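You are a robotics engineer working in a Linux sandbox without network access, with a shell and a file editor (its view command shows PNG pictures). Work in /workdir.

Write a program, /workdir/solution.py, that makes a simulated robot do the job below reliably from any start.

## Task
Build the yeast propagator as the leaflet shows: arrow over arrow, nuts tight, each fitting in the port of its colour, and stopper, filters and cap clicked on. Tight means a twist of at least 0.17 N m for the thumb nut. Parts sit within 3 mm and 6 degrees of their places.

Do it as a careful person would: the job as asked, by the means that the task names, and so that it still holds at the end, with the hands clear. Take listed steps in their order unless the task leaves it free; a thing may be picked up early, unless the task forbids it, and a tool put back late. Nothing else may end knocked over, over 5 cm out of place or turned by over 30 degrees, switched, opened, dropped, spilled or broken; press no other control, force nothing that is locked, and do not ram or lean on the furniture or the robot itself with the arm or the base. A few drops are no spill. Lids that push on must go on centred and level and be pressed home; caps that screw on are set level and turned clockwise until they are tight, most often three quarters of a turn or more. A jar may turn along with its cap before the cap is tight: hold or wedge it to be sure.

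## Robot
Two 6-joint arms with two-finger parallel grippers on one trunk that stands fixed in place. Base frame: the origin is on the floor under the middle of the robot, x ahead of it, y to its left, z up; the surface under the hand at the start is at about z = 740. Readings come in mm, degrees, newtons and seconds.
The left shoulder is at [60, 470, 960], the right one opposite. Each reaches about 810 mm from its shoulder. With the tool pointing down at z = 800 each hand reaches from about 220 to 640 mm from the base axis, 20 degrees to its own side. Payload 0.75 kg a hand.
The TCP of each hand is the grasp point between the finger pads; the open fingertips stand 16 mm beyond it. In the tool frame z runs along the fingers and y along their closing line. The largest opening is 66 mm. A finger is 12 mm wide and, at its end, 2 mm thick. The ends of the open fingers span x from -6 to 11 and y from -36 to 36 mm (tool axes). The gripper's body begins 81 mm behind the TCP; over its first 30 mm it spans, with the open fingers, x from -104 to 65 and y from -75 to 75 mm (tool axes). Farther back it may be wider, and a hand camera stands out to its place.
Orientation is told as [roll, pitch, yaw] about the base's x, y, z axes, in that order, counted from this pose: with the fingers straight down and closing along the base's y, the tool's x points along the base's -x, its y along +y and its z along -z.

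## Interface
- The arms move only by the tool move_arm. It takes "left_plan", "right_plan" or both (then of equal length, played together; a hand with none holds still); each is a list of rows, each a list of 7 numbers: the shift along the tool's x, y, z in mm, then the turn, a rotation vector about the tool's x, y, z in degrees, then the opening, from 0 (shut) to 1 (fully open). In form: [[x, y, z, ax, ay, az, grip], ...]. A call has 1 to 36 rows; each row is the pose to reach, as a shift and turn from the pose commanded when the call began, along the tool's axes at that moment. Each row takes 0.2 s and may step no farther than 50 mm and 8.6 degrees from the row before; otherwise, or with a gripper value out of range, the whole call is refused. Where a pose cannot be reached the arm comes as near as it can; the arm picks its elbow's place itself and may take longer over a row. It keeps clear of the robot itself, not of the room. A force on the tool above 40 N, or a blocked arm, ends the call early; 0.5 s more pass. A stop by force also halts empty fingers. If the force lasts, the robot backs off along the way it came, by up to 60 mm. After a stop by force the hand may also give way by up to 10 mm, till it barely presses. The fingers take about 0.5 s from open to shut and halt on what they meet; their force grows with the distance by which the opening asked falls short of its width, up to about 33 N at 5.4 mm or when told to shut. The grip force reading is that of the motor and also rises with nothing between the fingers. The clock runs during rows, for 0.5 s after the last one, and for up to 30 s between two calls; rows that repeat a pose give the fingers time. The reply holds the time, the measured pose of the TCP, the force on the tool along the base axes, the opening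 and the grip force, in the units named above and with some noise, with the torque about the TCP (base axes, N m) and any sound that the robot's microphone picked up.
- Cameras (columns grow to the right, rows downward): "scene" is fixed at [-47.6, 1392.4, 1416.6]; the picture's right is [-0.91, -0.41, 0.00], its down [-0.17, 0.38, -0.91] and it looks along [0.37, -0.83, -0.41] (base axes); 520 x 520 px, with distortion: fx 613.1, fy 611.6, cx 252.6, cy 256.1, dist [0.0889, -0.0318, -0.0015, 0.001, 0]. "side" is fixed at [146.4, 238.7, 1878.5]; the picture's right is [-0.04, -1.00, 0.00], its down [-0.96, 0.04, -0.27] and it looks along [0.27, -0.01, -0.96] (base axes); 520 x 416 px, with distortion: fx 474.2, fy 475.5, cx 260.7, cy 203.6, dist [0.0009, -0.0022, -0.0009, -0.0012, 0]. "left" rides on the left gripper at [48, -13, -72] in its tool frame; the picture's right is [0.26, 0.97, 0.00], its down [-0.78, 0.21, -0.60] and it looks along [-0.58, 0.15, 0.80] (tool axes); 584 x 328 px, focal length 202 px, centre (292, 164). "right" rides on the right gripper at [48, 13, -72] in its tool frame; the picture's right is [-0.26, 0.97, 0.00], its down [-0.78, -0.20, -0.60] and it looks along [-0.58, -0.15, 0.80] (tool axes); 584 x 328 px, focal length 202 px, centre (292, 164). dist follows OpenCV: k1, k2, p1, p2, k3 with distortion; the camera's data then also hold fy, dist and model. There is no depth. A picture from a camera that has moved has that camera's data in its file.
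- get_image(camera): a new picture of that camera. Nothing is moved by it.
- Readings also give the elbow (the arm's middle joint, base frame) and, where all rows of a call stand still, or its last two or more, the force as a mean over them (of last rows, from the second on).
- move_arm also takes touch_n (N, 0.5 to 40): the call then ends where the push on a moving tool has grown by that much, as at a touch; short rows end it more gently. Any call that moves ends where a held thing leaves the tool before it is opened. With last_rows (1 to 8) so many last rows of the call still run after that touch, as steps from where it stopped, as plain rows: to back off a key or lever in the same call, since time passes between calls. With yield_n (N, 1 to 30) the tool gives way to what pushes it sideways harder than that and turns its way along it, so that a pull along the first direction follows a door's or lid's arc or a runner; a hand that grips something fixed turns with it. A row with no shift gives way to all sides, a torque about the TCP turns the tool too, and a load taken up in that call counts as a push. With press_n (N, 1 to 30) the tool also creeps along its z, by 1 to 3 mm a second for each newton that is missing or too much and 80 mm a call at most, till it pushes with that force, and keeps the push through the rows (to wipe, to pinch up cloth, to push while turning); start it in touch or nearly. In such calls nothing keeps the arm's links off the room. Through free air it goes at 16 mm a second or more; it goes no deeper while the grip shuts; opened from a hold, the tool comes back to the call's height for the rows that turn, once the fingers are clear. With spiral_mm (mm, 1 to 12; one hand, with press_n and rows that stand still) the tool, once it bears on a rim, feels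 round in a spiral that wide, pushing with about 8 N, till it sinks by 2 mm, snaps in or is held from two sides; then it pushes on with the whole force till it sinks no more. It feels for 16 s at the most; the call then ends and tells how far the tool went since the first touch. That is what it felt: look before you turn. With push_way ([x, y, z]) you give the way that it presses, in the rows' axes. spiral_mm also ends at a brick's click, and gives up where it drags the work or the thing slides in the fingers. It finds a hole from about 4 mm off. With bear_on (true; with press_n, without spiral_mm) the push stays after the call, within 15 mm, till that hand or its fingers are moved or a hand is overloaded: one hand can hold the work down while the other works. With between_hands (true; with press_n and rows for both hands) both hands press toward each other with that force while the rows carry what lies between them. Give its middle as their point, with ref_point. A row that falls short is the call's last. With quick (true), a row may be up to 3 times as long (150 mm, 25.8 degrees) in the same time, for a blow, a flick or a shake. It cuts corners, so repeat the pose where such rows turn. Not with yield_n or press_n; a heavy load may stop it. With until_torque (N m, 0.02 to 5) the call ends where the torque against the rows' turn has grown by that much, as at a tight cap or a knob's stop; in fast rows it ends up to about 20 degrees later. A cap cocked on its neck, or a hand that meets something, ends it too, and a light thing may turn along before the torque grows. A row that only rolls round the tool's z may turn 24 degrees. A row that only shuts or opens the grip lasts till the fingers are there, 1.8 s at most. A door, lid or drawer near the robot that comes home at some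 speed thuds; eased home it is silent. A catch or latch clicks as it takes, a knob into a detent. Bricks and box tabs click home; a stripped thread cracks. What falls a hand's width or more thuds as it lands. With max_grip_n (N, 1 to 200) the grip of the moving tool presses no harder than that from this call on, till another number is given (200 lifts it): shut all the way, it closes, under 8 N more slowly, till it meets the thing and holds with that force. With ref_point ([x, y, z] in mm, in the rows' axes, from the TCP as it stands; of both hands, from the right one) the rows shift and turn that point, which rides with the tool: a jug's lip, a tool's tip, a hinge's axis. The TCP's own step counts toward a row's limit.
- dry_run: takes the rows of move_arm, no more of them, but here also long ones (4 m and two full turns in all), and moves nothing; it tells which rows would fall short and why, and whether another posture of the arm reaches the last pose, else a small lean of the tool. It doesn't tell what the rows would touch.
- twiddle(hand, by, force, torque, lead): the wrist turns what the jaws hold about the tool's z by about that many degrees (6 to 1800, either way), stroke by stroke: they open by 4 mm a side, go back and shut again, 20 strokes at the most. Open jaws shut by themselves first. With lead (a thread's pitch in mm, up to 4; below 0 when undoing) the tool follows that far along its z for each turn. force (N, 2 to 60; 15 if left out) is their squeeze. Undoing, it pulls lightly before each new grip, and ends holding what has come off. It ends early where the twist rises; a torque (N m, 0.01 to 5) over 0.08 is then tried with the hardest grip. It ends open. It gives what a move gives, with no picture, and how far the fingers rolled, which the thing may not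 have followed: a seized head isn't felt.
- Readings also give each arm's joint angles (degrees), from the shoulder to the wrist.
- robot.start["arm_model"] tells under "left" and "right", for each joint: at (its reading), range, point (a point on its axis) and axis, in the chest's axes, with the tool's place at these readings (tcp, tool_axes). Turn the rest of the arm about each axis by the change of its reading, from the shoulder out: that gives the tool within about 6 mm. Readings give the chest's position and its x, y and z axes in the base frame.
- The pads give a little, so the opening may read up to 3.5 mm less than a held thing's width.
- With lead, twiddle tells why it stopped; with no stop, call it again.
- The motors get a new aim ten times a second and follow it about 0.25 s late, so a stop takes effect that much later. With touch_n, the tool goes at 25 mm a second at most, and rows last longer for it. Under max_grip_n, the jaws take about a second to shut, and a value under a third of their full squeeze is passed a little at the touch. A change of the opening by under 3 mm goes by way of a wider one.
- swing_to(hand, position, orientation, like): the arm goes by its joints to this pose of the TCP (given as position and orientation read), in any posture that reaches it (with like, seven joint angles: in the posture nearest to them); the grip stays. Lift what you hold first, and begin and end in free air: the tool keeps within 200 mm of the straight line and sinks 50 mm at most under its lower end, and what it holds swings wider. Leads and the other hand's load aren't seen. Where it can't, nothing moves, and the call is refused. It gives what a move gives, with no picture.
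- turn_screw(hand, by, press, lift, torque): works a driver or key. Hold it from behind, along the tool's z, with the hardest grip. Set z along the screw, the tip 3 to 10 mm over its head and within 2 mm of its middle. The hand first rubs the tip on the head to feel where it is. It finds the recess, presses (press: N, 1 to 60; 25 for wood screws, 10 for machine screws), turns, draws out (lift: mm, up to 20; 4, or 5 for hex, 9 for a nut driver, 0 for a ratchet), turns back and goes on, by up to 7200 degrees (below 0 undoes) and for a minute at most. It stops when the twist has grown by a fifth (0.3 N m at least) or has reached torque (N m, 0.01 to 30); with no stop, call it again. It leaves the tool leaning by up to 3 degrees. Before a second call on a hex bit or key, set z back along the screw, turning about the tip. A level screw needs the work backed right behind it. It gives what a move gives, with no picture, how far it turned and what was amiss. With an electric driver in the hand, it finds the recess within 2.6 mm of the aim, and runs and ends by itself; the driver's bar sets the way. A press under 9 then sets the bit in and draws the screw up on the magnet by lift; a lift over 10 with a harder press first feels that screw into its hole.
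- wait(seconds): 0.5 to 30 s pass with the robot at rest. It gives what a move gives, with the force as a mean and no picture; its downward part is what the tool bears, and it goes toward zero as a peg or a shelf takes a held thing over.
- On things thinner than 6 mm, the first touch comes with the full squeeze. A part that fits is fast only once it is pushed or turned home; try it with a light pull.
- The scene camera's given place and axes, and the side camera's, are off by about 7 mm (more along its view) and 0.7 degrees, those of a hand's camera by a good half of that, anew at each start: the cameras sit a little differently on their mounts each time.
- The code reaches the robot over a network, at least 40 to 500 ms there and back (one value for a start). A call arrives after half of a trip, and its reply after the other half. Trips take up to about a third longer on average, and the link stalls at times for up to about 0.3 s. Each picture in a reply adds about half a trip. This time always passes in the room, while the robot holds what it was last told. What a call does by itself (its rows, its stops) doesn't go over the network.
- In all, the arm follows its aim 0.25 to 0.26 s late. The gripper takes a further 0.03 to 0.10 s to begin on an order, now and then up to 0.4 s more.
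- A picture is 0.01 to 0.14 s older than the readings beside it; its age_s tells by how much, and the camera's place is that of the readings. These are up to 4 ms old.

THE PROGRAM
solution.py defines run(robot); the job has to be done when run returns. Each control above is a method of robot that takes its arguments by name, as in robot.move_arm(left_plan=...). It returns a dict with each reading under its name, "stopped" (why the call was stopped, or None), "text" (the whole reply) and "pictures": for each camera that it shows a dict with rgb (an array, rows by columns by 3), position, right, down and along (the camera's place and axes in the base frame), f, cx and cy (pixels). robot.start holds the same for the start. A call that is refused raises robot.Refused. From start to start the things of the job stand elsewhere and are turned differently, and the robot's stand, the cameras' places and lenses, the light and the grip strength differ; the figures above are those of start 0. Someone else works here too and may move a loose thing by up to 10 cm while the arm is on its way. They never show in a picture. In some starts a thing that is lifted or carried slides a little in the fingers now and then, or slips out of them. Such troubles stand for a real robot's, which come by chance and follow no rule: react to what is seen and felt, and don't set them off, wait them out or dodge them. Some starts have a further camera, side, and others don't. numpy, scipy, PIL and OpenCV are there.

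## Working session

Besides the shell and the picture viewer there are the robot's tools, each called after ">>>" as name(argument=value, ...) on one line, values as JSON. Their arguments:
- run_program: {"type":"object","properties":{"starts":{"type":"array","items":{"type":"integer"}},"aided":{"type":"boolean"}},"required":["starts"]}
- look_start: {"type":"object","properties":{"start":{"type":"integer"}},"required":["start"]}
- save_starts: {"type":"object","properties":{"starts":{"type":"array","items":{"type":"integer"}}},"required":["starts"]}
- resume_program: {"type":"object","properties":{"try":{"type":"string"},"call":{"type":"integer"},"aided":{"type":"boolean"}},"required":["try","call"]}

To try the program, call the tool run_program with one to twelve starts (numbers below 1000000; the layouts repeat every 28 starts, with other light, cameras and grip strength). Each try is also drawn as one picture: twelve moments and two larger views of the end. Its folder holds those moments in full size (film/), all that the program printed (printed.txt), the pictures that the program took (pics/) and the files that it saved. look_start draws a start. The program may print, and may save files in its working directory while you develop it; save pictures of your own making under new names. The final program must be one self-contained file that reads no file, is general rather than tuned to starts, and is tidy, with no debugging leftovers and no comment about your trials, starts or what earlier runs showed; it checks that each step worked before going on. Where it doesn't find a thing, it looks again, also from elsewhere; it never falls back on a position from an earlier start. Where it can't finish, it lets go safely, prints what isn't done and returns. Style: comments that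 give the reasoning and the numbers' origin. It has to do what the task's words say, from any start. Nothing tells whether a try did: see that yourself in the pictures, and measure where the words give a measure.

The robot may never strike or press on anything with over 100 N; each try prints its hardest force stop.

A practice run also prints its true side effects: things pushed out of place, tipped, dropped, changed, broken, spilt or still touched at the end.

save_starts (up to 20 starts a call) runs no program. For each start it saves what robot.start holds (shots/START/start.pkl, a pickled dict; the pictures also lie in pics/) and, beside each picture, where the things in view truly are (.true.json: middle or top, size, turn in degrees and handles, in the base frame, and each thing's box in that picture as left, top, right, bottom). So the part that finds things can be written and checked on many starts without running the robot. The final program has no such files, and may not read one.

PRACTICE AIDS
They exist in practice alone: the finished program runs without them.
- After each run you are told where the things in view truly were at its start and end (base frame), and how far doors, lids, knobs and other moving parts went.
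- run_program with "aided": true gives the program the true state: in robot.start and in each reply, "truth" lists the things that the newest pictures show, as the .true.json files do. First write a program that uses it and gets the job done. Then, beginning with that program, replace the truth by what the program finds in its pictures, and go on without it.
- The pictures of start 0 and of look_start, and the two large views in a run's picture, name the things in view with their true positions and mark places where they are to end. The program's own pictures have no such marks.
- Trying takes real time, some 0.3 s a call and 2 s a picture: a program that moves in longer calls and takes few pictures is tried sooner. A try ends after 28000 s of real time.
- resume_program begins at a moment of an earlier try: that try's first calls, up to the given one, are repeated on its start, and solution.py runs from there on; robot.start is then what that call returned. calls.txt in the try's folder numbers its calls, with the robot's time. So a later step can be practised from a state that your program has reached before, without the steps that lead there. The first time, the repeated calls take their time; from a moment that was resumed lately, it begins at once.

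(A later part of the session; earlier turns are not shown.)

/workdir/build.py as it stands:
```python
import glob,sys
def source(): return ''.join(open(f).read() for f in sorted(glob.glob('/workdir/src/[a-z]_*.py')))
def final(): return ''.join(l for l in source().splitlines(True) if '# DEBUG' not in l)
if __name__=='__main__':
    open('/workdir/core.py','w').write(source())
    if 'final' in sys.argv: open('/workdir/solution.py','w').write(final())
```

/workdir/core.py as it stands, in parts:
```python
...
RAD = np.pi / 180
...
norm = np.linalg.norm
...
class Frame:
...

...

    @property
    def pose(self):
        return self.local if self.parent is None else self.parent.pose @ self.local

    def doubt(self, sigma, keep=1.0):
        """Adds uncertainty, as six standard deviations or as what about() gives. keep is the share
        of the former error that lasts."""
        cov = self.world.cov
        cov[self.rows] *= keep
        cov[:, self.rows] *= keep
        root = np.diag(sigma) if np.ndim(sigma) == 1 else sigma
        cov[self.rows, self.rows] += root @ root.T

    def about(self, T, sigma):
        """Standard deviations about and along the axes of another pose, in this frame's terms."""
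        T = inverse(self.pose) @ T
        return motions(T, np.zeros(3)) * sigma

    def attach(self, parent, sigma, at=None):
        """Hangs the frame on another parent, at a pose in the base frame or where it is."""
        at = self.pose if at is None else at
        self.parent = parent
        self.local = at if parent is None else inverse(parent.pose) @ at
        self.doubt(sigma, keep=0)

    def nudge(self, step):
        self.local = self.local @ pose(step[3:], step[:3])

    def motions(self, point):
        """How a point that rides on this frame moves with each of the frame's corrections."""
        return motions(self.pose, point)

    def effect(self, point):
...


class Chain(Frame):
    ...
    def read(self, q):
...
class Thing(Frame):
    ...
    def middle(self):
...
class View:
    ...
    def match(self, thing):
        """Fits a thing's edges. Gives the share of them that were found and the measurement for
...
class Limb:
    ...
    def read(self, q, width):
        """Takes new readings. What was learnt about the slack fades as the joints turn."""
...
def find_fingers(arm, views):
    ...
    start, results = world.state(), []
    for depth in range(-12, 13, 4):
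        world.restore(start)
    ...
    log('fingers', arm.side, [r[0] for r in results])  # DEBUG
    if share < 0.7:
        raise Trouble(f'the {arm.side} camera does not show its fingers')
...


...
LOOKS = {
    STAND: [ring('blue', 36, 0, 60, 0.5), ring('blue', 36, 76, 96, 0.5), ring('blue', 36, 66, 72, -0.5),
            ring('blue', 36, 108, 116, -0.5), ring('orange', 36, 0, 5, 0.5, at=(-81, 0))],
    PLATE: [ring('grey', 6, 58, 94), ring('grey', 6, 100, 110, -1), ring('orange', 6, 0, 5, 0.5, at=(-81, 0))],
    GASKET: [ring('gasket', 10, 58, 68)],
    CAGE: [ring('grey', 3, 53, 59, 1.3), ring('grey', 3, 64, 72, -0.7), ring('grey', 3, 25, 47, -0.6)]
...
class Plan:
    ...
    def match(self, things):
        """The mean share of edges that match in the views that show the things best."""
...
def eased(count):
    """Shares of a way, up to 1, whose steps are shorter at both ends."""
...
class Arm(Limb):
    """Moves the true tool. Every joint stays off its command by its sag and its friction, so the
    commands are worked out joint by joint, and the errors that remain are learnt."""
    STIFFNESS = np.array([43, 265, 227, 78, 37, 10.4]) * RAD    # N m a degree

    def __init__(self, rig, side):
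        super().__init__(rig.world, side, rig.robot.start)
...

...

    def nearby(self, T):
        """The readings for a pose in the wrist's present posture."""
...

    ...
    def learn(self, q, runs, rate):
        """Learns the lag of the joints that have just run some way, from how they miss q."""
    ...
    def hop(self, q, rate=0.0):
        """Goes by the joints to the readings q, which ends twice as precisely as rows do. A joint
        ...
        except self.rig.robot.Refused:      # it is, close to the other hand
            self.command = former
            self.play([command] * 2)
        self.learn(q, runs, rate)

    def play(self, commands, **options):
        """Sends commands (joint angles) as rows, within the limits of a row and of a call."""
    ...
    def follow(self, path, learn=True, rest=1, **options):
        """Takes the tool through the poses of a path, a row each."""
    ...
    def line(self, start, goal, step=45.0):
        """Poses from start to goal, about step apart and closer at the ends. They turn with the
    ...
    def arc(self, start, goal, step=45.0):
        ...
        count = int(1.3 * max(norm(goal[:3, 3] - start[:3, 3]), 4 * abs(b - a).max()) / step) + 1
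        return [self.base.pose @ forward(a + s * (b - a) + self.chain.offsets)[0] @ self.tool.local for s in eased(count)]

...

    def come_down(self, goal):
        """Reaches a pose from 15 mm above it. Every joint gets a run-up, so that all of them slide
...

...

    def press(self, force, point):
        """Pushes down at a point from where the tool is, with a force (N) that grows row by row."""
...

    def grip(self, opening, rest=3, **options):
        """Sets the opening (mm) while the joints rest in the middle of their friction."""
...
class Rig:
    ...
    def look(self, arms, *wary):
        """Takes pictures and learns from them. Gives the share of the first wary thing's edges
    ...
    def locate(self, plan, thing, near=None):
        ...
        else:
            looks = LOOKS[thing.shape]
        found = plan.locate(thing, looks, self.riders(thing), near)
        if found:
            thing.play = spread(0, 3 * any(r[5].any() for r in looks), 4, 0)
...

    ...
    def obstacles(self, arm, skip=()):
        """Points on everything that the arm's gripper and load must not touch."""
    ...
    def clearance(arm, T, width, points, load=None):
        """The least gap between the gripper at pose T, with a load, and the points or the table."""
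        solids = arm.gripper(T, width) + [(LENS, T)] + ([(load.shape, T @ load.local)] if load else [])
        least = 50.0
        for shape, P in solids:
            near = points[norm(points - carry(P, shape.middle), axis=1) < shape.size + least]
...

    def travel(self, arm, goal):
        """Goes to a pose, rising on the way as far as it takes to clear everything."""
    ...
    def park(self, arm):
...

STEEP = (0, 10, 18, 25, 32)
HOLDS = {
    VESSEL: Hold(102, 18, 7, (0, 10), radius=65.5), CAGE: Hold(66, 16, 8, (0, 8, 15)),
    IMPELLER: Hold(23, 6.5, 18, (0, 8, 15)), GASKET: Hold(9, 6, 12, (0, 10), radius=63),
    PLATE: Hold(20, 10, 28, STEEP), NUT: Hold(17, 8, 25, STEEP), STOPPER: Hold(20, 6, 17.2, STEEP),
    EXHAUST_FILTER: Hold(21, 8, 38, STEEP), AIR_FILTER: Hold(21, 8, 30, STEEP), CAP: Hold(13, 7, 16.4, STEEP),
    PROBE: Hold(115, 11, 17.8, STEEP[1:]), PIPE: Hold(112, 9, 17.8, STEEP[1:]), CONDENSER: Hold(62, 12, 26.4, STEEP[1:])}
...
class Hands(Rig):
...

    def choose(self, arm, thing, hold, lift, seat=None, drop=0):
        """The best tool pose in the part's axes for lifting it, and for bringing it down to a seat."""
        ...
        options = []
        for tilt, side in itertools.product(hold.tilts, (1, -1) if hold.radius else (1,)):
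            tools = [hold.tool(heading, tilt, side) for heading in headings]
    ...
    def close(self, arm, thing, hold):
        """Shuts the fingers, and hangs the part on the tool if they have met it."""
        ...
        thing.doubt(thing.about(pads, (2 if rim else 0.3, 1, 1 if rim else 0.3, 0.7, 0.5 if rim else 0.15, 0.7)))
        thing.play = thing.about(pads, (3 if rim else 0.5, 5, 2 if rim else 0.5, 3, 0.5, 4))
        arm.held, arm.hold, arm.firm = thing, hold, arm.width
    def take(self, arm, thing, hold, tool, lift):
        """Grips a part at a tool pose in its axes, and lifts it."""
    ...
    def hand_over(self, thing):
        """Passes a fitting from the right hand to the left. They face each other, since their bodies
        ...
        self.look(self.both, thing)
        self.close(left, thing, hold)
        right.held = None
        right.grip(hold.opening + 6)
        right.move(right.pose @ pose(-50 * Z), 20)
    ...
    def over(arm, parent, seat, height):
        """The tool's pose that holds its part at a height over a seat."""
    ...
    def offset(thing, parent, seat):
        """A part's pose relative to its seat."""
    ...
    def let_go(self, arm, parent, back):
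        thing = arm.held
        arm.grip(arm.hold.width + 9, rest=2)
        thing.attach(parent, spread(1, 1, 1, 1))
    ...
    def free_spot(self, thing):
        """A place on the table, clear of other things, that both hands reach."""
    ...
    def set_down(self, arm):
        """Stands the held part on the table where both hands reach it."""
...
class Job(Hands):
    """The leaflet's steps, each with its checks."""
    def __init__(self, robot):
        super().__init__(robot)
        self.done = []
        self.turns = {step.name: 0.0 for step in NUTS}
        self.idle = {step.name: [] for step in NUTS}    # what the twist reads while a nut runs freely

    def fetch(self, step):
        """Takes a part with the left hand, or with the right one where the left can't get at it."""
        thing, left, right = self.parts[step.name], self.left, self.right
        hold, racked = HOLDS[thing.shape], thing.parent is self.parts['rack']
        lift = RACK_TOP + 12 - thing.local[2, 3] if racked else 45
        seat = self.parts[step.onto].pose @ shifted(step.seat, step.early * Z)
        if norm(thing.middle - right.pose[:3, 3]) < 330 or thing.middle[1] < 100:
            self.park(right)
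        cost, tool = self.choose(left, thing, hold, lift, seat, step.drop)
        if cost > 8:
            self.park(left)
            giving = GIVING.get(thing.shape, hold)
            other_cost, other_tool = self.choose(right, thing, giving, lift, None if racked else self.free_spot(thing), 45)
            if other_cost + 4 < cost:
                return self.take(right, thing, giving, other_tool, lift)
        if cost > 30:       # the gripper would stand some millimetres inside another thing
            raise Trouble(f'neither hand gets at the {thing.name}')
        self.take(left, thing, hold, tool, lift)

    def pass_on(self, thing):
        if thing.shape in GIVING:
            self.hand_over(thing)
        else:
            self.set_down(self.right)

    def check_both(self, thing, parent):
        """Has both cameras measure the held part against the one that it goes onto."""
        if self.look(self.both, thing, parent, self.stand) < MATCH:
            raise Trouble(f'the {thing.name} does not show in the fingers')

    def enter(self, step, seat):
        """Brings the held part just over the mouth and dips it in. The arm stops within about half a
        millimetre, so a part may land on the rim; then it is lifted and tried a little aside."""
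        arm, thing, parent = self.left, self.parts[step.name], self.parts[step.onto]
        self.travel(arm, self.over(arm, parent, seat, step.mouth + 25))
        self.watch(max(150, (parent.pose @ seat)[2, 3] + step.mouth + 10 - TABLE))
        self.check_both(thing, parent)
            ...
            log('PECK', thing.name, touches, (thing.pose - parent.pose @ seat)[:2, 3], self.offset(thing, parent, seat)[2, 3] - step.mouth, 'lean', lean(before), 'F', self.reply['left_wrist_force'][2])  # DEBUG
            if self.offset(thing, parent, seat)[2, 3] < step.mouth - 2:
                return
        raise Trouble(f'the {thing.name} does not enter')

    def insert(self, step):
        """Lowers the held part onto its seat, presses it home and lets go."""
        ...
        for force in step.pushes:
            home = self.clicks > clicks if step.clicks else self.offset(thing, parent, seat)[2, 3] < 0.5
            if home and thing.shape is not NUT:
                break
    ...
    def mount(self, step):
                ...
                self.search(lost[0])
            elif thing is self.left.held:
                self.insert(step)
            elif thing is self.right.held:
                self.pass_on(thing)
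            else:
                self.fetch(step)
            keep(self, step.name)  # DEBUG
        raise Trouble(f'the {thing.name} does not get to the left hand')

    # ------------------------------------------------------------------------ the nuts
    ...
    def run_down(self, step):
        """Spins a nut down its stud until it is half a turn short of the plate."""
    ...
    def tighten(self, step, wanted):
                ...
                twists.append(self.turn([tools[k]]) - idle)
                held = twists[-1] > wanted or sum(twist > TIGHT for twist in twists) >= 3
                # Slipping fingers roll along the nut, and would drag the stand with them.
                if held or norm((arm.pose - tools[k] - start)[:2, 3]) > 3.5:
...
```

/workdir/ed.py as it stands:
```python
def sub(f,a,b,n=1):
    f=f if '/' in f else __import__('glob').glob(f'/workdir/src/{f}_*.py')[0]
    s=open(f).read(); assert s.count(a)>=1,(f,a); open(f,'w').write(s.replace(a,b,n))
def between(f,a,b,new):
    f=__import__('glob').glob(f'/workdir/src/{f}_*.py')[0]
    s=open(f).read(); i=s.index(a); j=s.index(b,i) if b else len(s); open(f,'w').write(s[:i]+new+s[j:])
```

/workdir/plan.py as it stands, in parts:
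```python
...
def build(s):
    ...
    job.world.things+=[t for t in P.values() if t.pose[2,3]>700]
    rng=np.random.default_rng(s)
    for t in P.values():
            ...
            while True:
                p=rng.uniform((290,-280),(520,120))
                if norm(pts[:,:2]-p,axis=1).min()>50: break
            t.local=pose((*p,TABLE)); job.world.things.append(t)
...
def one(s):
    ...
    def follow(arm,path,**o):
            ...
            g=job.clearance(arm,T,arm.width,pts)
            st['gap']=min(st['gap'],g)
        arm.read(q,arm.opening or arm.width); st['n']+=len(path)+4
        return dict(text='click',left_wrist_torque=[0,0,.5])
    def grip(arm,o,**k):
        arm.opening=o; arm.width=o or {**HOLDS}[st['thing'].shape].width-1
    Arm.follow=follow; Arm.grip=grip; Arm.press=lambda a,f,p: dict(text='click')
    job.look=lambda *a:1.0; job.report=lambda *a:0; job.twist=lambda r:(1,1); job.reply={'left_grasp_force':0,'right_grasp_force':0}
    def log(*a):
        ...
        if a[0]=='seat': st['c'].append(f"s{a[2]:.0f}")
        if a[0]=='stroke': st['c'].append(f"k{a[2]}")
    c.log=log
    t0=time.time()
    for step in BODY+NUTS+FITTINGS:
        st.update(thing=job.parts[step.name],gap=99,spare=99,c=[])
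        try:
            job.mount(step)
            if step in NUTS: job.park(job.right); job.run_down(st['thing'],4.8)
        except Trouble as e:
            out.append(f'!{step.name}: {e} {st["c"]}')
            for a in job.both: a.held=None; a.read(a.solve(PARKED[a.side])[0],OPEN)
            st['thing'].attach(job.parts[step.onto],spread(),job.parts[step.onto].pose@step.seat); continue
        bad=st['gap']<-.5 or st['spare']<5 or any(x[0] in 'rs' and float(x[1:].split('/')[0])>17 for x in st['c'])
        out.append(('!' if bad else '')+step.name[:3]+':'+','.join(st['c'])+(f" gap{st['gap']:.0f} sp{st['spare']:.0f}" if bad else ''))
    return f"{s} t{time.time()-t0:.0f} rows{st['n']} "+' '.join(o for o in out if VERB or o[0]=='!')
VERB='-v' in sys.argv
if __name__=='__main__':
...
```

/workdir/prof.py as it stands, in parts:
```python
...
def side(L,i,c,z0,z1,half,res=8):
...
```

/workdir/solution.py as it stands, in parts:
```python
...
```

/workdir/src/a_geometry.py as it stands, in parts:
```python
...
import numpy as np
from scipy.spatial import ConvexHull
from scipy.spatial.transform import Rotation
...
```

```bash
cd /workdir && python - <<'E'
from ed import *
sub('e','range(-12, 13, 4)','range(-12, 16, 3)')
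sub('e','if share < 0.7:','if share < 0.85:')
# rows in place of a refused swing
sub('f','''    def nearby(self, T):''','''    def place(self, q):
        """The true tool's pose at readings q."""
        return self.base.pose @ forward(q + self.chain.offsets)[0] @ self.tool.local

    def nearby(self, T):''')
sub('f','''        return [self.base.pose @ forward(a + s * (b - a) + self.chain.offsets)[0] @ self.tool.local for s in eased(count)]''',
'''        return [self.place(a + s * (b - a)) for s in eased(count)]''')
sub('f','''            self.command = former
            self.play([command] * 2)
        self.learn(q, runs, rate)''','''            self.command = former
            self.follow([self.place(q - runs * (1 - s)) for s in eased(5)])
        else:
            self.learn(q, runs, rate)''')
# the table counts for the gripper's body
sub('g','''        least = 50.0
''','''        least = min(50.0, *((shape.skin @ T[2, :3]).min() + T[2, 3] - TABLE for shape in (PALM, LENS)))
''')
sub('h','''thing.play = thing.about(pads, (3 if rim else 0.5, 5,''','''thing.play = thing.about(pads, (6 if rim else 0.5, 5,''')
sub('h','arm.grip(arm.hold.width + 9, rest=2)','arm.grip(HOLDS[thing.shape].width + 9, rest=2)')
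sub('h','''    def choose(self, arm, thing, hold, lift, seat=None, drop=0):''','''    def choose(self, arm, thing, hold, lift, seat=None, drop=0, more_tilts=()):''')
sub('h','itertools.product(hold.tilts, (1, -1)','itertools.product(hold.tilts + more_tilts, (1, -1)')
sub('h','''STEEP = (0, 10, 18, 25, 32)
''','''STEEP = (0, 10, 18, 25, 32)
FLAT = (40, 48)     # reach under the head plate, but are too flat to press a part home
''')
between('i','    def fetch(self, step):','    def check_both','''    def fetch(self, step):
        """Takes a part with the left hand so that it can go straight to its seat. If that is awkward,
        either hand takes it in whatever way it can, to pass it on."""
        thing, left, right = self.parts[step.name], self.left, self.right
        hold, racked = HOLDS[thing.shape], thing.parent is self.parts['rack']
        lift = RACK_TOP + 12 - thing.local[2, 3] if racked else 45
        seat = self.parts[step.onto].pose @ shifted(step.seat, step.early * Z)
        if norm(thing.middle - right.pose[:3, 3]) < 330 or thing.middle[1] < 100:
            self.park(right)
        options = [(*self.choose(left, thing, hold, lift, seat, step.drop), left, hold, False)]
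        if options[0][0] > (20 if thing is self.passed else 8):
            self.park(left)
            if racked:
                options.append((*self.choose(right, thing, GIVING[thing.shape], lift), right, GIVING[thing.shape], True))
            elif thing.shape not in GIVING:
                flat = FLAT if thing.shape.size < 40 else ()
                options += [(*self.choose(arm, thing, hold, lift, self.free_spot(thing), 45, flat), arm, hold, True)
                            for arm in self.both]
        cost, tool, arm, hold, passing = min(options, key=lambda option: option[0] + 4 * option[4])
        if cost > 30:       # the gripper would stand some millimetres inside another thing
            raise Trouble(f'neither hand gets at the {thing.name}')
        self.passing = passing
        self.take(arm, thing, hold, tool, lift)

    def pass_on(self, arm):
        thing = arm.held
        if thing.shape in GIVING:
            self.hand_over(thing)
        else:
            self.set_down(arm)
        self.passed, self.passing = thing, False

''')
sub('i','''        self.done = []
''','''        self.done, self.passed, self.passing = [], None, False
''')
sub('i','''            elif thing is self.left.held:
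                self.insert(step)
            elif thing is self.right.held:
                self.pass_on(thing)
''','''            elif thing is self.right.held:
                self.pass_on(self.right)
            elif thing is self.left.held and self.passing:
                self.pass_on(self.left)
            elif thing is self.left.held:
                self.insert(step)
''')
sub('h','''        self.close(left, thing, hold)
        right.held = None
''','''        self.close(left, thing, hold)
        right.held, self.passing = None, False
''')
sub('i','''            if self.offset(thing, parent, seat)[2, 3] < step.mouth - 2:
                return
''','''            if inside():
                self.look(self.both, thing)     # it may have slid up in the fingers instead
                if inside():
                    return
''')
sub('i','''        arm, thing, parent = self.left, self.parts[step.name], self.parts[step.onto]
        self.travel(arm, self.over(arm, parent, seat, step.mouth + 25))
''','''        def inside():
            return self.offset(thing, parent, seat)[2, 3] < step.mouth - 2

        arm, thing, parent = self.left, self.parts[step.name], self.parts[step.onto]
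        self.travel(arm, self.over(arm, parent, seat, step.mouth + 25))
''')
sub('i','[2, 3] < 0.5\n','[2, 3] < 2\n')
sub('i','''                held = twists[-1] > wanted or sum(twist > TIGHT for twist in twists) >= 3
''','''                # A stroke's first reading is spoilt by the joints' friction, which has just changed sides.
                held = k > pace and (twists[-1] > wanted or sum(twist > TIGHT for twist in twists[-8:]) >= 4)
''')
E
sed -n 1,200p lay.py | head -30
```

```text
import json,glob,pickle,numpy as np
def things(i):
    out={}
    for f in glob.glob(f'shots/{i}/pics/*.true.json'):
        for t in json.load(open(f))['things']:
            out[(t['name'],tuple(t['centre']))]=t
    return list(out.values())
if __name__=='__main__':
  for i in range(28):
    T=things(i); d=pickle.load(open(f'shots/{i}/start.pkl','rb'))
    s=f"{i:2d} {'side' if 'side' in d['pictures'] else '    '} "
    for n in ['propagator stand','culture vessel','baffle cage','vessel gasket','head plate','acidity probe','exhaust condenser','impeller','thumb nut']:
        s+=n.split()[-1][:4]+':'+' '.join(f"({t['centre'][0]:.0f},{t['centre'][1]:.0f},{t['yaw']:.0f})" for t in T if t['name']==n)+' '
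    print(s, 'z',T[0]['foot_top_z'][0], set(t['name'] for t in T)-set(t['name'] for t in things(0)))
  for i in range(28):
    d=pickle.load(open(f'shots/{i}/start.pkl','rb'))
    p=d['pictures']
    print(i,d['left_position'],d['right_position'],p['scene']['position'],p['scene']['rgb'].shape,p['scene']['f'],p['left']['f'],p['right']['f'],p['left']['rgb'].shape,'dist' in p['left'], p['side']['position'] if 'side' in p else None)
```

```bash
cd /workdir && python - <<'E'
from ed import *
sub('h',"right.held, self.passing = None, False","right.held = None")
sub('i',"self.passing = passing\n","self.passing = passing and arm is left\n")
s=open('plan.py').read()
s=s.replace("""                p=rng.uniform((290,-280),(520,120))
                if norm(pts[:,:2]-p,axis=1).min()>50: break""","""                p=rng.uniform((430,P['stand'].pose[1,3]-430),(550,P['stand'].pose[1,3]-120))
                g=norm(pts[:,:2]-p,axis=1).min()
                if 40<g<(55 if HARD else 200) and carry(inverse(P['rack'].pose),(*p,0))[1]*0==0 and (carry(inverse(P['rack'].pose),(*p,0))[1]<0 or carry(inverse(P['rack'].pose),(*p,0))[0]<-40): break""")
s=s.replace("rng=np.random.default_rng(s)","rng=np.random.default_rng(s+SEED)")
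s=s.replace("VERB='-v' in sys.argv","VERB='-v' in sys.argv; HARD='-h' in sys.argv; SEED=100*('-s' in sys.argv)")
s=s.replace("""    Arm.follow=follow;""","""    def hop(arm,q,rate=0): follow(arm,[arm.place(q)])
    Arm.hop=hop; Job.check_seat=lambda *a:0
    def press(a,f,p): job.clicks+=1
    Arm.follow=follow;""").replace("Arm.press=lambda a,f,p: dict(text='click')","Arm.press=press")
s=s.replace("job.park(job.right); job.run_down(st['thing'],4.8)","job.turns[step.name]=4.6; job.run_down(step)")
s=s.replace("""        if a[0]=='stroke'""","""        if a[0]=='travel' and a[4]<min(a[3],3)-1: st['c'].append(f"T{a[4]}")
        if a[0]=='stroke'""")
s=s.replace("""any(x[0] in 'rs' and float(x[1:].split('/')[0])>17 for x in st['c'])""","""any(x[0] in 's' and float(x[1:].split('/')[0])>12 for x in st['c']) or st['used']>10""")
s=s.replace("""    c.log=log
""","""    c.log=log
    take=job.take
    def tk(arm,thing,hold,tool,lift):
        k=job.cost(arm,thing.pose@tool,lift,hold.opening,job.obstacles(arm,skip=[thing])); st['used']=max(st['used'],k); st['c'].append(f'<{arm.side[0]}{k:.0f}t{180-lean(tool):.0f}>'); take(arm,thing,hold,tool,lift)
    job.take=tk
""").replace("gap=99,spare=99,c=[])","gap=99,spare=99,c=[],used=0)")
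s=s.replace("""        out.append(('!' if bad else '')+step.name[:3]+':'""","""        out.append(('!' if bad else '')+step.name[:5]+':'""")
open('plan.py','w').write(s)
E
python build.py; time timeout 560 python plan.py -h 0 1 2 3 2>&1 | tail -20
```

```text
    arm.settle(thing.pose @ tool, 1.2, 1.2)
    ~~~~~~~~~~^^^^^^^^^^^^^^^^^^^^^^^^^^^^^
  File "/workdir/core.py", line 1113, in settle
    self.come_down(goal)
    ~~~~~~~~~~~~~~^^^^^^
  File "/workdir/core.py", line 1107, in come_down
    log('down', self.side, 'off', (self.pose - goal)[:3, 3], turn_of(self.pose @ inverse(goal)), 'F', self.rig.reply[self.side + '_wrist_force'])  # DEBUG
                                                                                                      ~~~~~~~~~~~~~~^^^^^^^^^^^^^^^^^^^^^^^^^^^^
KeyError: 'left_wrist_force'
"""

The above exception was the direct cause of the following exception:

Traceback (most recent call last):
  File "/workdir/plan.py", line 74, in <module>
    for r in Pool(2).imap(one,S): print(r,flush=True)
             ~~~~~~~~~~~~^^^^^^^
KeyError: 'left_wrist_force'
real	0m0.652s
user	0m0.745s
sys	0m0.074s
```

```bash
cd /workdir && sed -i "s/job.reply={'left_grasp_force':0,/job.reply={'left_wrist_force':[0,0,0],'right_wrist_force':[0,0,0],'left_grasp_force':0,/" plan.py; export OMP_NUM_THREADS=1; time timeout 570 python plan.py -h 2>&1 | tail -40 | cut -c1-330
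```

```text
0 t26 rows3909 !sample pipe: the fingers closed to 16.8 mm on the sample pipe ['linf/0', 'r5/1', '<r4t70>'] !air pipe: the fingers closed to 16.8 mm on the air pipe ['linf/0', 'r6/0', '<r6t73>']
1 t22 rows3335 !sample pipe: the fingers closed to 16.8 mm on the sample pipe ['linf/0', 'r6/1', '<r6t70>'] !air pipe: the fingers closed to 16.8 mm on the air pipe ['linf/0', 'r5/1', '<r4t70>']
2 t22 rows3962 !sample pipe: the fingers closed to 16.8 mm on the sample pipe ['linf/0', 'r4/0', '<r4t73>'] !air pipe: the fingers closed to 16.8 mm on the air pipe ['linf/0', 'r5/1', '<r4t70>']
3 t24 rows3777 !sample pipe: the fingers closed to 16.8 mm on the sample pipe ['linf/0', 'r5/0', '<r5t73>'] !air pipe: the fingers closed to 16.8 mm on the air pipe ['linf/0', 'r5/1', '<r4t70>']
4 t22 rows3628 !sample pipe: the fingers closed to 16.8 mm on the sample pipe ['linf/0', 'r5/1', '<r5t70>'] !air pipe: the fingers closed to 16.8 mm on the air pipe ['linf/0', 'r6/0', '<r6t73>']
5 t24 rows3776 !sample pipe: the fingers closed to 16.8 mm on the sample pipe ['linf/0', 'r5/1', '<r5t70>'] !air pipe: the fingers closed to 16.8 mm on the air pipe ['linf/0', 'r5/0', '<r5t73>'] !acidi:linf/0,r12/1,<r11t71>,s0 gap1 sp26
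6 t21 rows3638 !sample pipe: the fingers closed to 16.8 mm on the sample pipe ['linf/0', 'r5/1', '<r4t70>'] !air pipe: the fingers closed to 16.8 mm on the air pipe ['linf/0', 'r5/0', '<r5t73>']
7 t25 rows4339 !sample pipe: the fingers closed to 16.8 mm on the sample pipe ['linf/0', 'r5/1', '<r5t70>'] !air pipe: the fingers closed to 16.8 mm on the air pipe ['linf/0', 'r4/0', '<r4t73>']
8 t23 rows4368 !sample pipe: the fingers closed to 16.8 mm on the sample pipe ['linf/0', 'r5/1', '<r5t70>'] !air pipe: the fingers closed to 16.8 mm on the air pipe ['linf/0', 'r6/0', '<r6t73>'] !acidi:linf/0,r4/0,<r4t75>,s0 gap-6 sp22
9 t26 rows4194 !sample pipe: the fingers closed to 16.8 mm on the sample pipe ['linf/0', 'r5/1', '<r4t70>'] !air pipe: the fingers closed to 16.8 mm on the air pipe ['linf/0', 'r5/0', '<r5t73>'] !acidi:linf/0,r3/0,<r3t75>,s0 gap-2 sp40
10 t24 rows4191 !sample pipe: the fingers closed to 16.8 mm on the sample pipe ['linf/0', 'r5/1', '<r5t70>'] !air pipe: the fingers closed to 16.8 mm on the air pipe ['linf/0', 'r4/1', '<r4t70>']
11 t23 rows3798 !sample pipe: the fingers closed to 16.8 mm on the sample pipe ['linf/0', 'r5/1', '<r4t70>'] !air pipe: the fingers closed to 16.8 mm on the air pipe ['linf/0', 'r6/0', '<r6t73>']
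12 t25 rows3869 !sample pipe: the fingers closed to 16.8 mm on the sample pipe ['linf/0', 'r5/1', '<r5t70>'] !air pipe: the fingers closed to 16.8 mm on the air pipe ['linf/0', 'r4/1', '<r4t70>']
13 t28 rows4205 !sample pipe: the fingers closed to 16.8 mm on the sample pipe ['linf/0', 'r5/1', '<r5t70>'] !air pipe: the fingers closed to 16.8 mm on the air pipe ['linf/0', 'r5/1', '<r4t70>']
14 t24 rows3892 !sample pipe: the fingers closed to 16.8 mm on the sample pipe ['linf/0', 'r5/1', '<r5t70>'] !air pipe: the fingers closed to 16.8 mm on the air pipe ['linf/0', 'r4/0', '<r4t73>']
15 t26 rows3654 !sample pipe: the fingers closed to 16.8 mm on the sample pipe ['linf/0', 'r5/1', '<r4t70>'] !air pipe: the fingers closed to 16.8 mm on the air pipe ['linf/0', 'r6/0', '<r6t73>']
16 t27 rows3858 !sample pipe: the fingers closed to 16.8 mm on the sample pipe ['linf/0', 'r5/1', '<r4t70>'] !air pipe: the fingers closed to 16.8 mm on the air pipe ['linf/0', 'r6/0', '<r6t73>']
17 t26 rows4018 !sample pipe: the fingers closed to 16.8 mm on the sample pipe ['linf/0', 'r5/1', '<r5t70>'] !air pipe: the fingers closed to 16.8 mm on the air pipe ['linf/0', 'r6/0', '<r6t73>']
18 t24 rows3843 !sample pipe: the fingers closed to 16.8 mm on the sample pipe ['linf/0', 'r5/1', '<r5t70>'] !air pipe: the fingers closed to 16.8 mm on the air pipe ['linf/0', 'r4/0', '<r4t73>']
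19 t26 rows4451 !sample pipe: the fingers closed to 16.8 mm on the sample pipe ['linf/0', 'r5/1', '<r4t70>'] !air pipe: the fingers closed to 16.8 mm on the air pipe ['linf/0', 'r6/0', '<r6t73>']
20 t20 rows3634 !sample pipe: the fingers closed to 16.8 mm on the sample pipe ['linf/0', 'r5/1', '<r4t70>'] !air pipe: the fingers closed to 16.8 mm on the air pipe ['linf/0', 'r6/0', '<r6t73>']
21 t24 rows3612 !sample pipe: the fingers closed to 16.8 mm on the sample pipe ['linf/0', 'r5/1', '<r5t70>'] !air pipe: the fingers closed to 16.8 mm on the air pipe ['linf/0', 'r5/0', '<r5t73>'] !air filter: neither hand gets at the air filter ['l63/1', 'l33/6', 'rinf/0']
22 t22 rows3319 !sample pipe: the fingers closed to 16.8 mm on the sample pipe ['linf/0', 'r6/1', '<r6t70>'] !air pipe: the fingers closed to 16.8 mm on the air pipe ['linf/0', 'r5/1', '<r4t70>']
23 t21 rows3783 !sample pipe: the fingers closed to 16.8 mm on the sample pipe ['linf/0', 'r5/1', '<r5t70>'] !air pipe: the fingers closed to 16.8 mm on the air pipe ['linf/0', 'r5/0', '<r5t73>']
24 t21 rows3755 !sample pipe: the fingers closed to 16.8 mm on the sample pipe ['linf/0', 'r5/1', '<r5t70>'] !air pipe: the fingers closed to 16.8 mm on the air pipe ['linf/0', 'r4/1', '<r4t70>']
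25 t27 rows4464 !sample pipe: the fingers closed to 16.8 mm on the sample pipe ['linf/0', 'r4/1', '<r4t70>'] !air pipe: the fingers closed to 16.8 mm on the air pipe ['linf/0', 'r4/1', '<r4t70>']
26 t24 rows4262 !sample pipe: the fingers closed to 16.8 mm on the sample pipe ['linf/0', 'r5/1', '<r5t70>'] !air pipe: the fingers closed to 16.8 mm on the air pipe ['linf/0', 'r5/1', '<r4t70>']
27 t24 rows4329 !sample pipe: the fingers closed to 16.8 mm on the sample pipe ['linf/0', 'r5/1', '<r5t70>'] !air pipe: the fingers closed to 16.8 mm on the air pipe ['linf/0', 'r5/0', '<r5t73>']
real	5m45.482s
user	11m1.969s
sys	0m1.534s
```

```bash
cd /workdir && python - <<'E'
s=open('plan.py').read()
s=s.replace("arm.width=o or {**HOLDS}[st['thing'].shape].width-1","arm.width=o or arm.width-13")
s=s.replace("            st['gap']=min(st['gap'],g)\n","            if g<min(st['gap'],-.5):\n                st['c'].append(f\"@{traceback.extract_stack()[-2].name}/{traceback.extract_stack()[-3].name} {arm.side[0]} {T[:3,3]} {g:.0f} \"+min(job.world.things,key=lambda t:99 if t is st['thing'] else job.clearance(arm,T,arm.width,carry(t.pose,t.shape.skin))).name)\n            st['gap']=min(st['gap'],g)\n")
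s=s.replace("""out.append(f'!{step.name}: {e} {st["c"]}')""","""out.append(f'!{step.name}: {e} {st["c"]} {st["thing"].pose[:2,3]} {job.stand.pose[:2,3]} {job.parts["rack"].pose[:2,3]} {turn_of(job.parts["rack"].pose)}')""")
open('plan.py','w').write(s)
E
export OMP_NUM_THREADS=1; time timeout 570 python plan.py -h 8 9 21 5 2>&1 | tail -40 | cut -c1-500
```

```text
8 t25 rows4645 !acidi:linf/0,r4/0,<r4t75>,@hop/come_down r [631.  -4. 875.] -6 head plate,s0 gap-6 sp22
9 t27 rows4467 !acidi:linf/0,r3/0,<r3t75>,@hop/come_down r [591.   7. 873.] -2 head plate,s0 gap-2 sp40
21 t27 rows3894 !air filter: neither hand gets at the air filter ['l63/1', 'l33/6', 'rinf/0'] [539. 113.] [515. 253.] [543.  42.] [  0.   0. -84.]
5 t26 rows4051 !sampl:linf/0,r5/1,<r5t70>,@hop/come_down r [ 583. -127.  875.] -2 condenser,s0 gap-2 sp53 !acidi:linf/0,r12/1,<r11t71>,s0 gap1 sp26
real	0m53.611s
user	1m43.901s
sys	0m0.478s
```

```bash
cd /workdir && python - <<'E'
from ed import *
between('f','    def come_down(self, goal):','    def press(self','''    @property
    def foot(self):
        """The point that leads on the way down, in the tool's axes."""
        return self.held.local[:3, 3] if self.held else 10 * Z

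    def come_down(self, goal):
        """Reaches a pose from about 15 mm above it. Every joint gets a run-up, so that all of them
        slide to the end with a known lag; their ways are chosen to keep the foot in line."""
        q = self.nearby(goal)
        _, axes, points = forward(q + self.chain.offsets)
        shifts = np.cross(axes, carry(goal, self.foot) - carry(self.base.pose, points)) * RAD
        # A degree of turn counts like a millimetre sideways, and the height matters less.
        effect, wanted = np.hstack([shifts * (1, 1, 0.4), axes]).T, np.array([0, 0, -15 * 0.4, 0, 0, 0])
        options = []
        for way in np.array(list(itertools.product((1, -1), repeat=6))):
            more, miss = nnls(effect * way, wanted - effect @ (way * self.RUN_UP))
            options.append((miss, way * (self.RUN_UP + more)))
        runs = min(options, key=lambda option: option[0])[1]
        self.hop(q - runs, 0.3)
        self.hop(q, 0.65)
        log('down', self.side, 'off', (self.pose - goal)[:3, 3], turn_of(self.pose @ inverse(goal)), 'F', self.rig.reply[self.side + '_wrist_force'], 'run', runs, (runs @ shifts).round(1), (runs @ axes).round(1))  # DEBUG

    def settle(self, goal, across, along):
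        """Comes down to a pose until the foot is there within so many mm."""
        for leeway in (1, 1, 1.3, 1.6, 2, 2.5):
            self.come_down(goal)
            off = carry(self.pose, self.foot) - carry(goal, self.foot)
            if norm(off[:2]) < across * leeway and abs(off[2]) < along * leeway:
                return
        raise Trouble(f'the {self.side} hand does not get to its place')

''')
sub('f','''* RAD    # N m a degree
''','''* RAD    # N m a degree
    RUN_UP = np.array([0.8, 0.9, 0.9, 2, 2, 2])                 # a few times each joint's friction
''')
sub('a','from scipy.spatial import ConvexHull','from scipy.optimize import nnls\nfrom scipy.spatial import ConvexHull')
sub('g','''        else:
            looks = LOOKS[thing.shape]
''','''        elif not (looks := LOOKS.get(thing.shape)):
            return False
''')
s=open('plan.py').read()
s=s.replace("        if a[0]=='stroke'","        if a[0]=='down' and '-d' in sys.argv: print(st['thing'].name,a[1],np.array2string(a[8],precision=1),a[9],a[10])\n        if a[0]=='stroke'")
open('plan.py','w').write(s)
E
python build.py; export OMP_NUM_THREADS=1; python plan.py -d 8 | uniq | awk 'NR%3==0' | sed -E 's/\[ +/[/g; s/  +/ /g' | cut -c1-120
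```

```text
vessel left [1. 0.9 1.9 -2. -2.6 2. ] [0. 0. -15.] [-2. 1. -0.]
baffle cage left [0.9 -0.9 4.6 -2. -4.3 2. ] [-0. 0. -15.] [-2. 0. -1.]
impeller 1 left [0.8 1.3 0.9 -2.1 -2.8 2. ] [0. 0. -15.] [-1. 1. -0.]
impeller 2 right [-0.8 1.1 0.9 2. -2.3 -2. ] [0. -0. -15.] [1. 2. 0.]
gasket left [0.8 2.4 0.9 -2.2 -4.4 2.8] [-0. 0. -15.] [-0. -2. 0.]
head plate left [-0.8 0.9 1.5 2. -2. -2. ] [0. -1. -16.] [2. -1. 1.]
nut 1 left [0.8 0.9 1.3 -3. -2. 2.7] [0. 0. -16.] [-1. 1. -1.]
nut 2 right [0.8 1.6 0.9 -2.1 -3.3 2.3] [-0. 0. -15.] [-1. -2. 0.]
nut 2 left [-0.9 0.9 1.4 2. -2.1 -2. ] [0. -0. -15.] [2. -1. 1.]
nut 3 right [-0.8 1.1 0.9 2. -2.4 -2. ] [0. -0. -15.] [1. 2. 0.]
nut 3 left [-0.8 0.9 1.5 2. -2. -2. ] [-0. -1. -16.] [2. -1. 1.]
stopper right [-0.8 1.1 0.9 2. -2.4 -2. ] [0. -0. -15.] [1. 2. 0.]
stopper left [0.9 0.9 1.5 -2. -2. 2. ] [0. -0. -16.] [-1. 1. -1.]
sample pipe left [0.9 -0.9 4.5 -2. -4.4 2. ] [-0. 0. -15.] [-1. -0. -1.]
air pipe left [0.9 -0.9 4.5 -2. -4.4 2. ] [-0. 0. -15.] [-1. -0. -1.]
temperature probe left [0.8 1.2 1.6 -3.5 -2. 3.8] [0. 0. -15.] [-1. 1. -1.]
oxygen probe right [0.8 2.4 -1.6 2.8 -2.5 -2. ] [-0. 0. -15.] [-0. -0. -2.]
acidity probe right [0.8 3.8 -4.6 2. -3.2 -2. ] [-1. 1. -15.] [-1. -0. -2.]
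condenser right [0.8 2.6 -0.9 3.7 -2. -2.7] [1. 1. -16.] [-0. -0. -2.]
cap right [-0.8 1.2 0.9 2.6 -2.7 -2.4] [0. -0. -15.] [2. 0. 0.]
cap left [-0.8 -0.9 4.5 2. -4. -2. ] [-0. -0. -15.] [1. -2. 1.]
air filter right [-0.8 1.1 0.9 2. -2.4 -2. ] [0. -0. -15.] [1. 2. 0.]
exhaust filter left [0.8 1. 0.9 -2.7 -2.7 2.2] [0. 0. -15.] [-1. 1. -1.]
```

```bash
cd /workdir && cat > sumr.py <<'E'
"""one summary per run dir"""
import sys,glob,re,collections
for d in sorted(sum((glob.glob(f'/workdir/runs/{r}*') for r in sys.argv[1:]),[])):
    L=open(d+'/log.txt').read().split('\n'); pk=collections.Counter(); ev=[]; downs=0; last=''
    for l in L:
        if ' PECK ' in l: pk[re.match(r' *\d+ PECK (.*) \d+ \[',l).group(1)]+=1
        if ' down ' in l and ' off ' in l: downs+=1
        if 'TROUBLE' in l: ev.append(l.strip().replace("TROUBLE Trouble(",'')[:95])
        if 'TEXT' in l and 'snap' not in l and 'stopped' not in l: ev.append(l.strip()[:80])
        if 'Error' in l: ev.append(l.strip()[:80])
        if ' END ' in l: last=l.strip()
    print(d.split('/')[-1],last,'downs',downs,'snaps',sum('heard: snap' in l for l in L),'pecks',{k:v for k,v in pk.items() if v>2})
    for e in ev[:8]: print('    ',e)
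E
```

```text
(no output)
```

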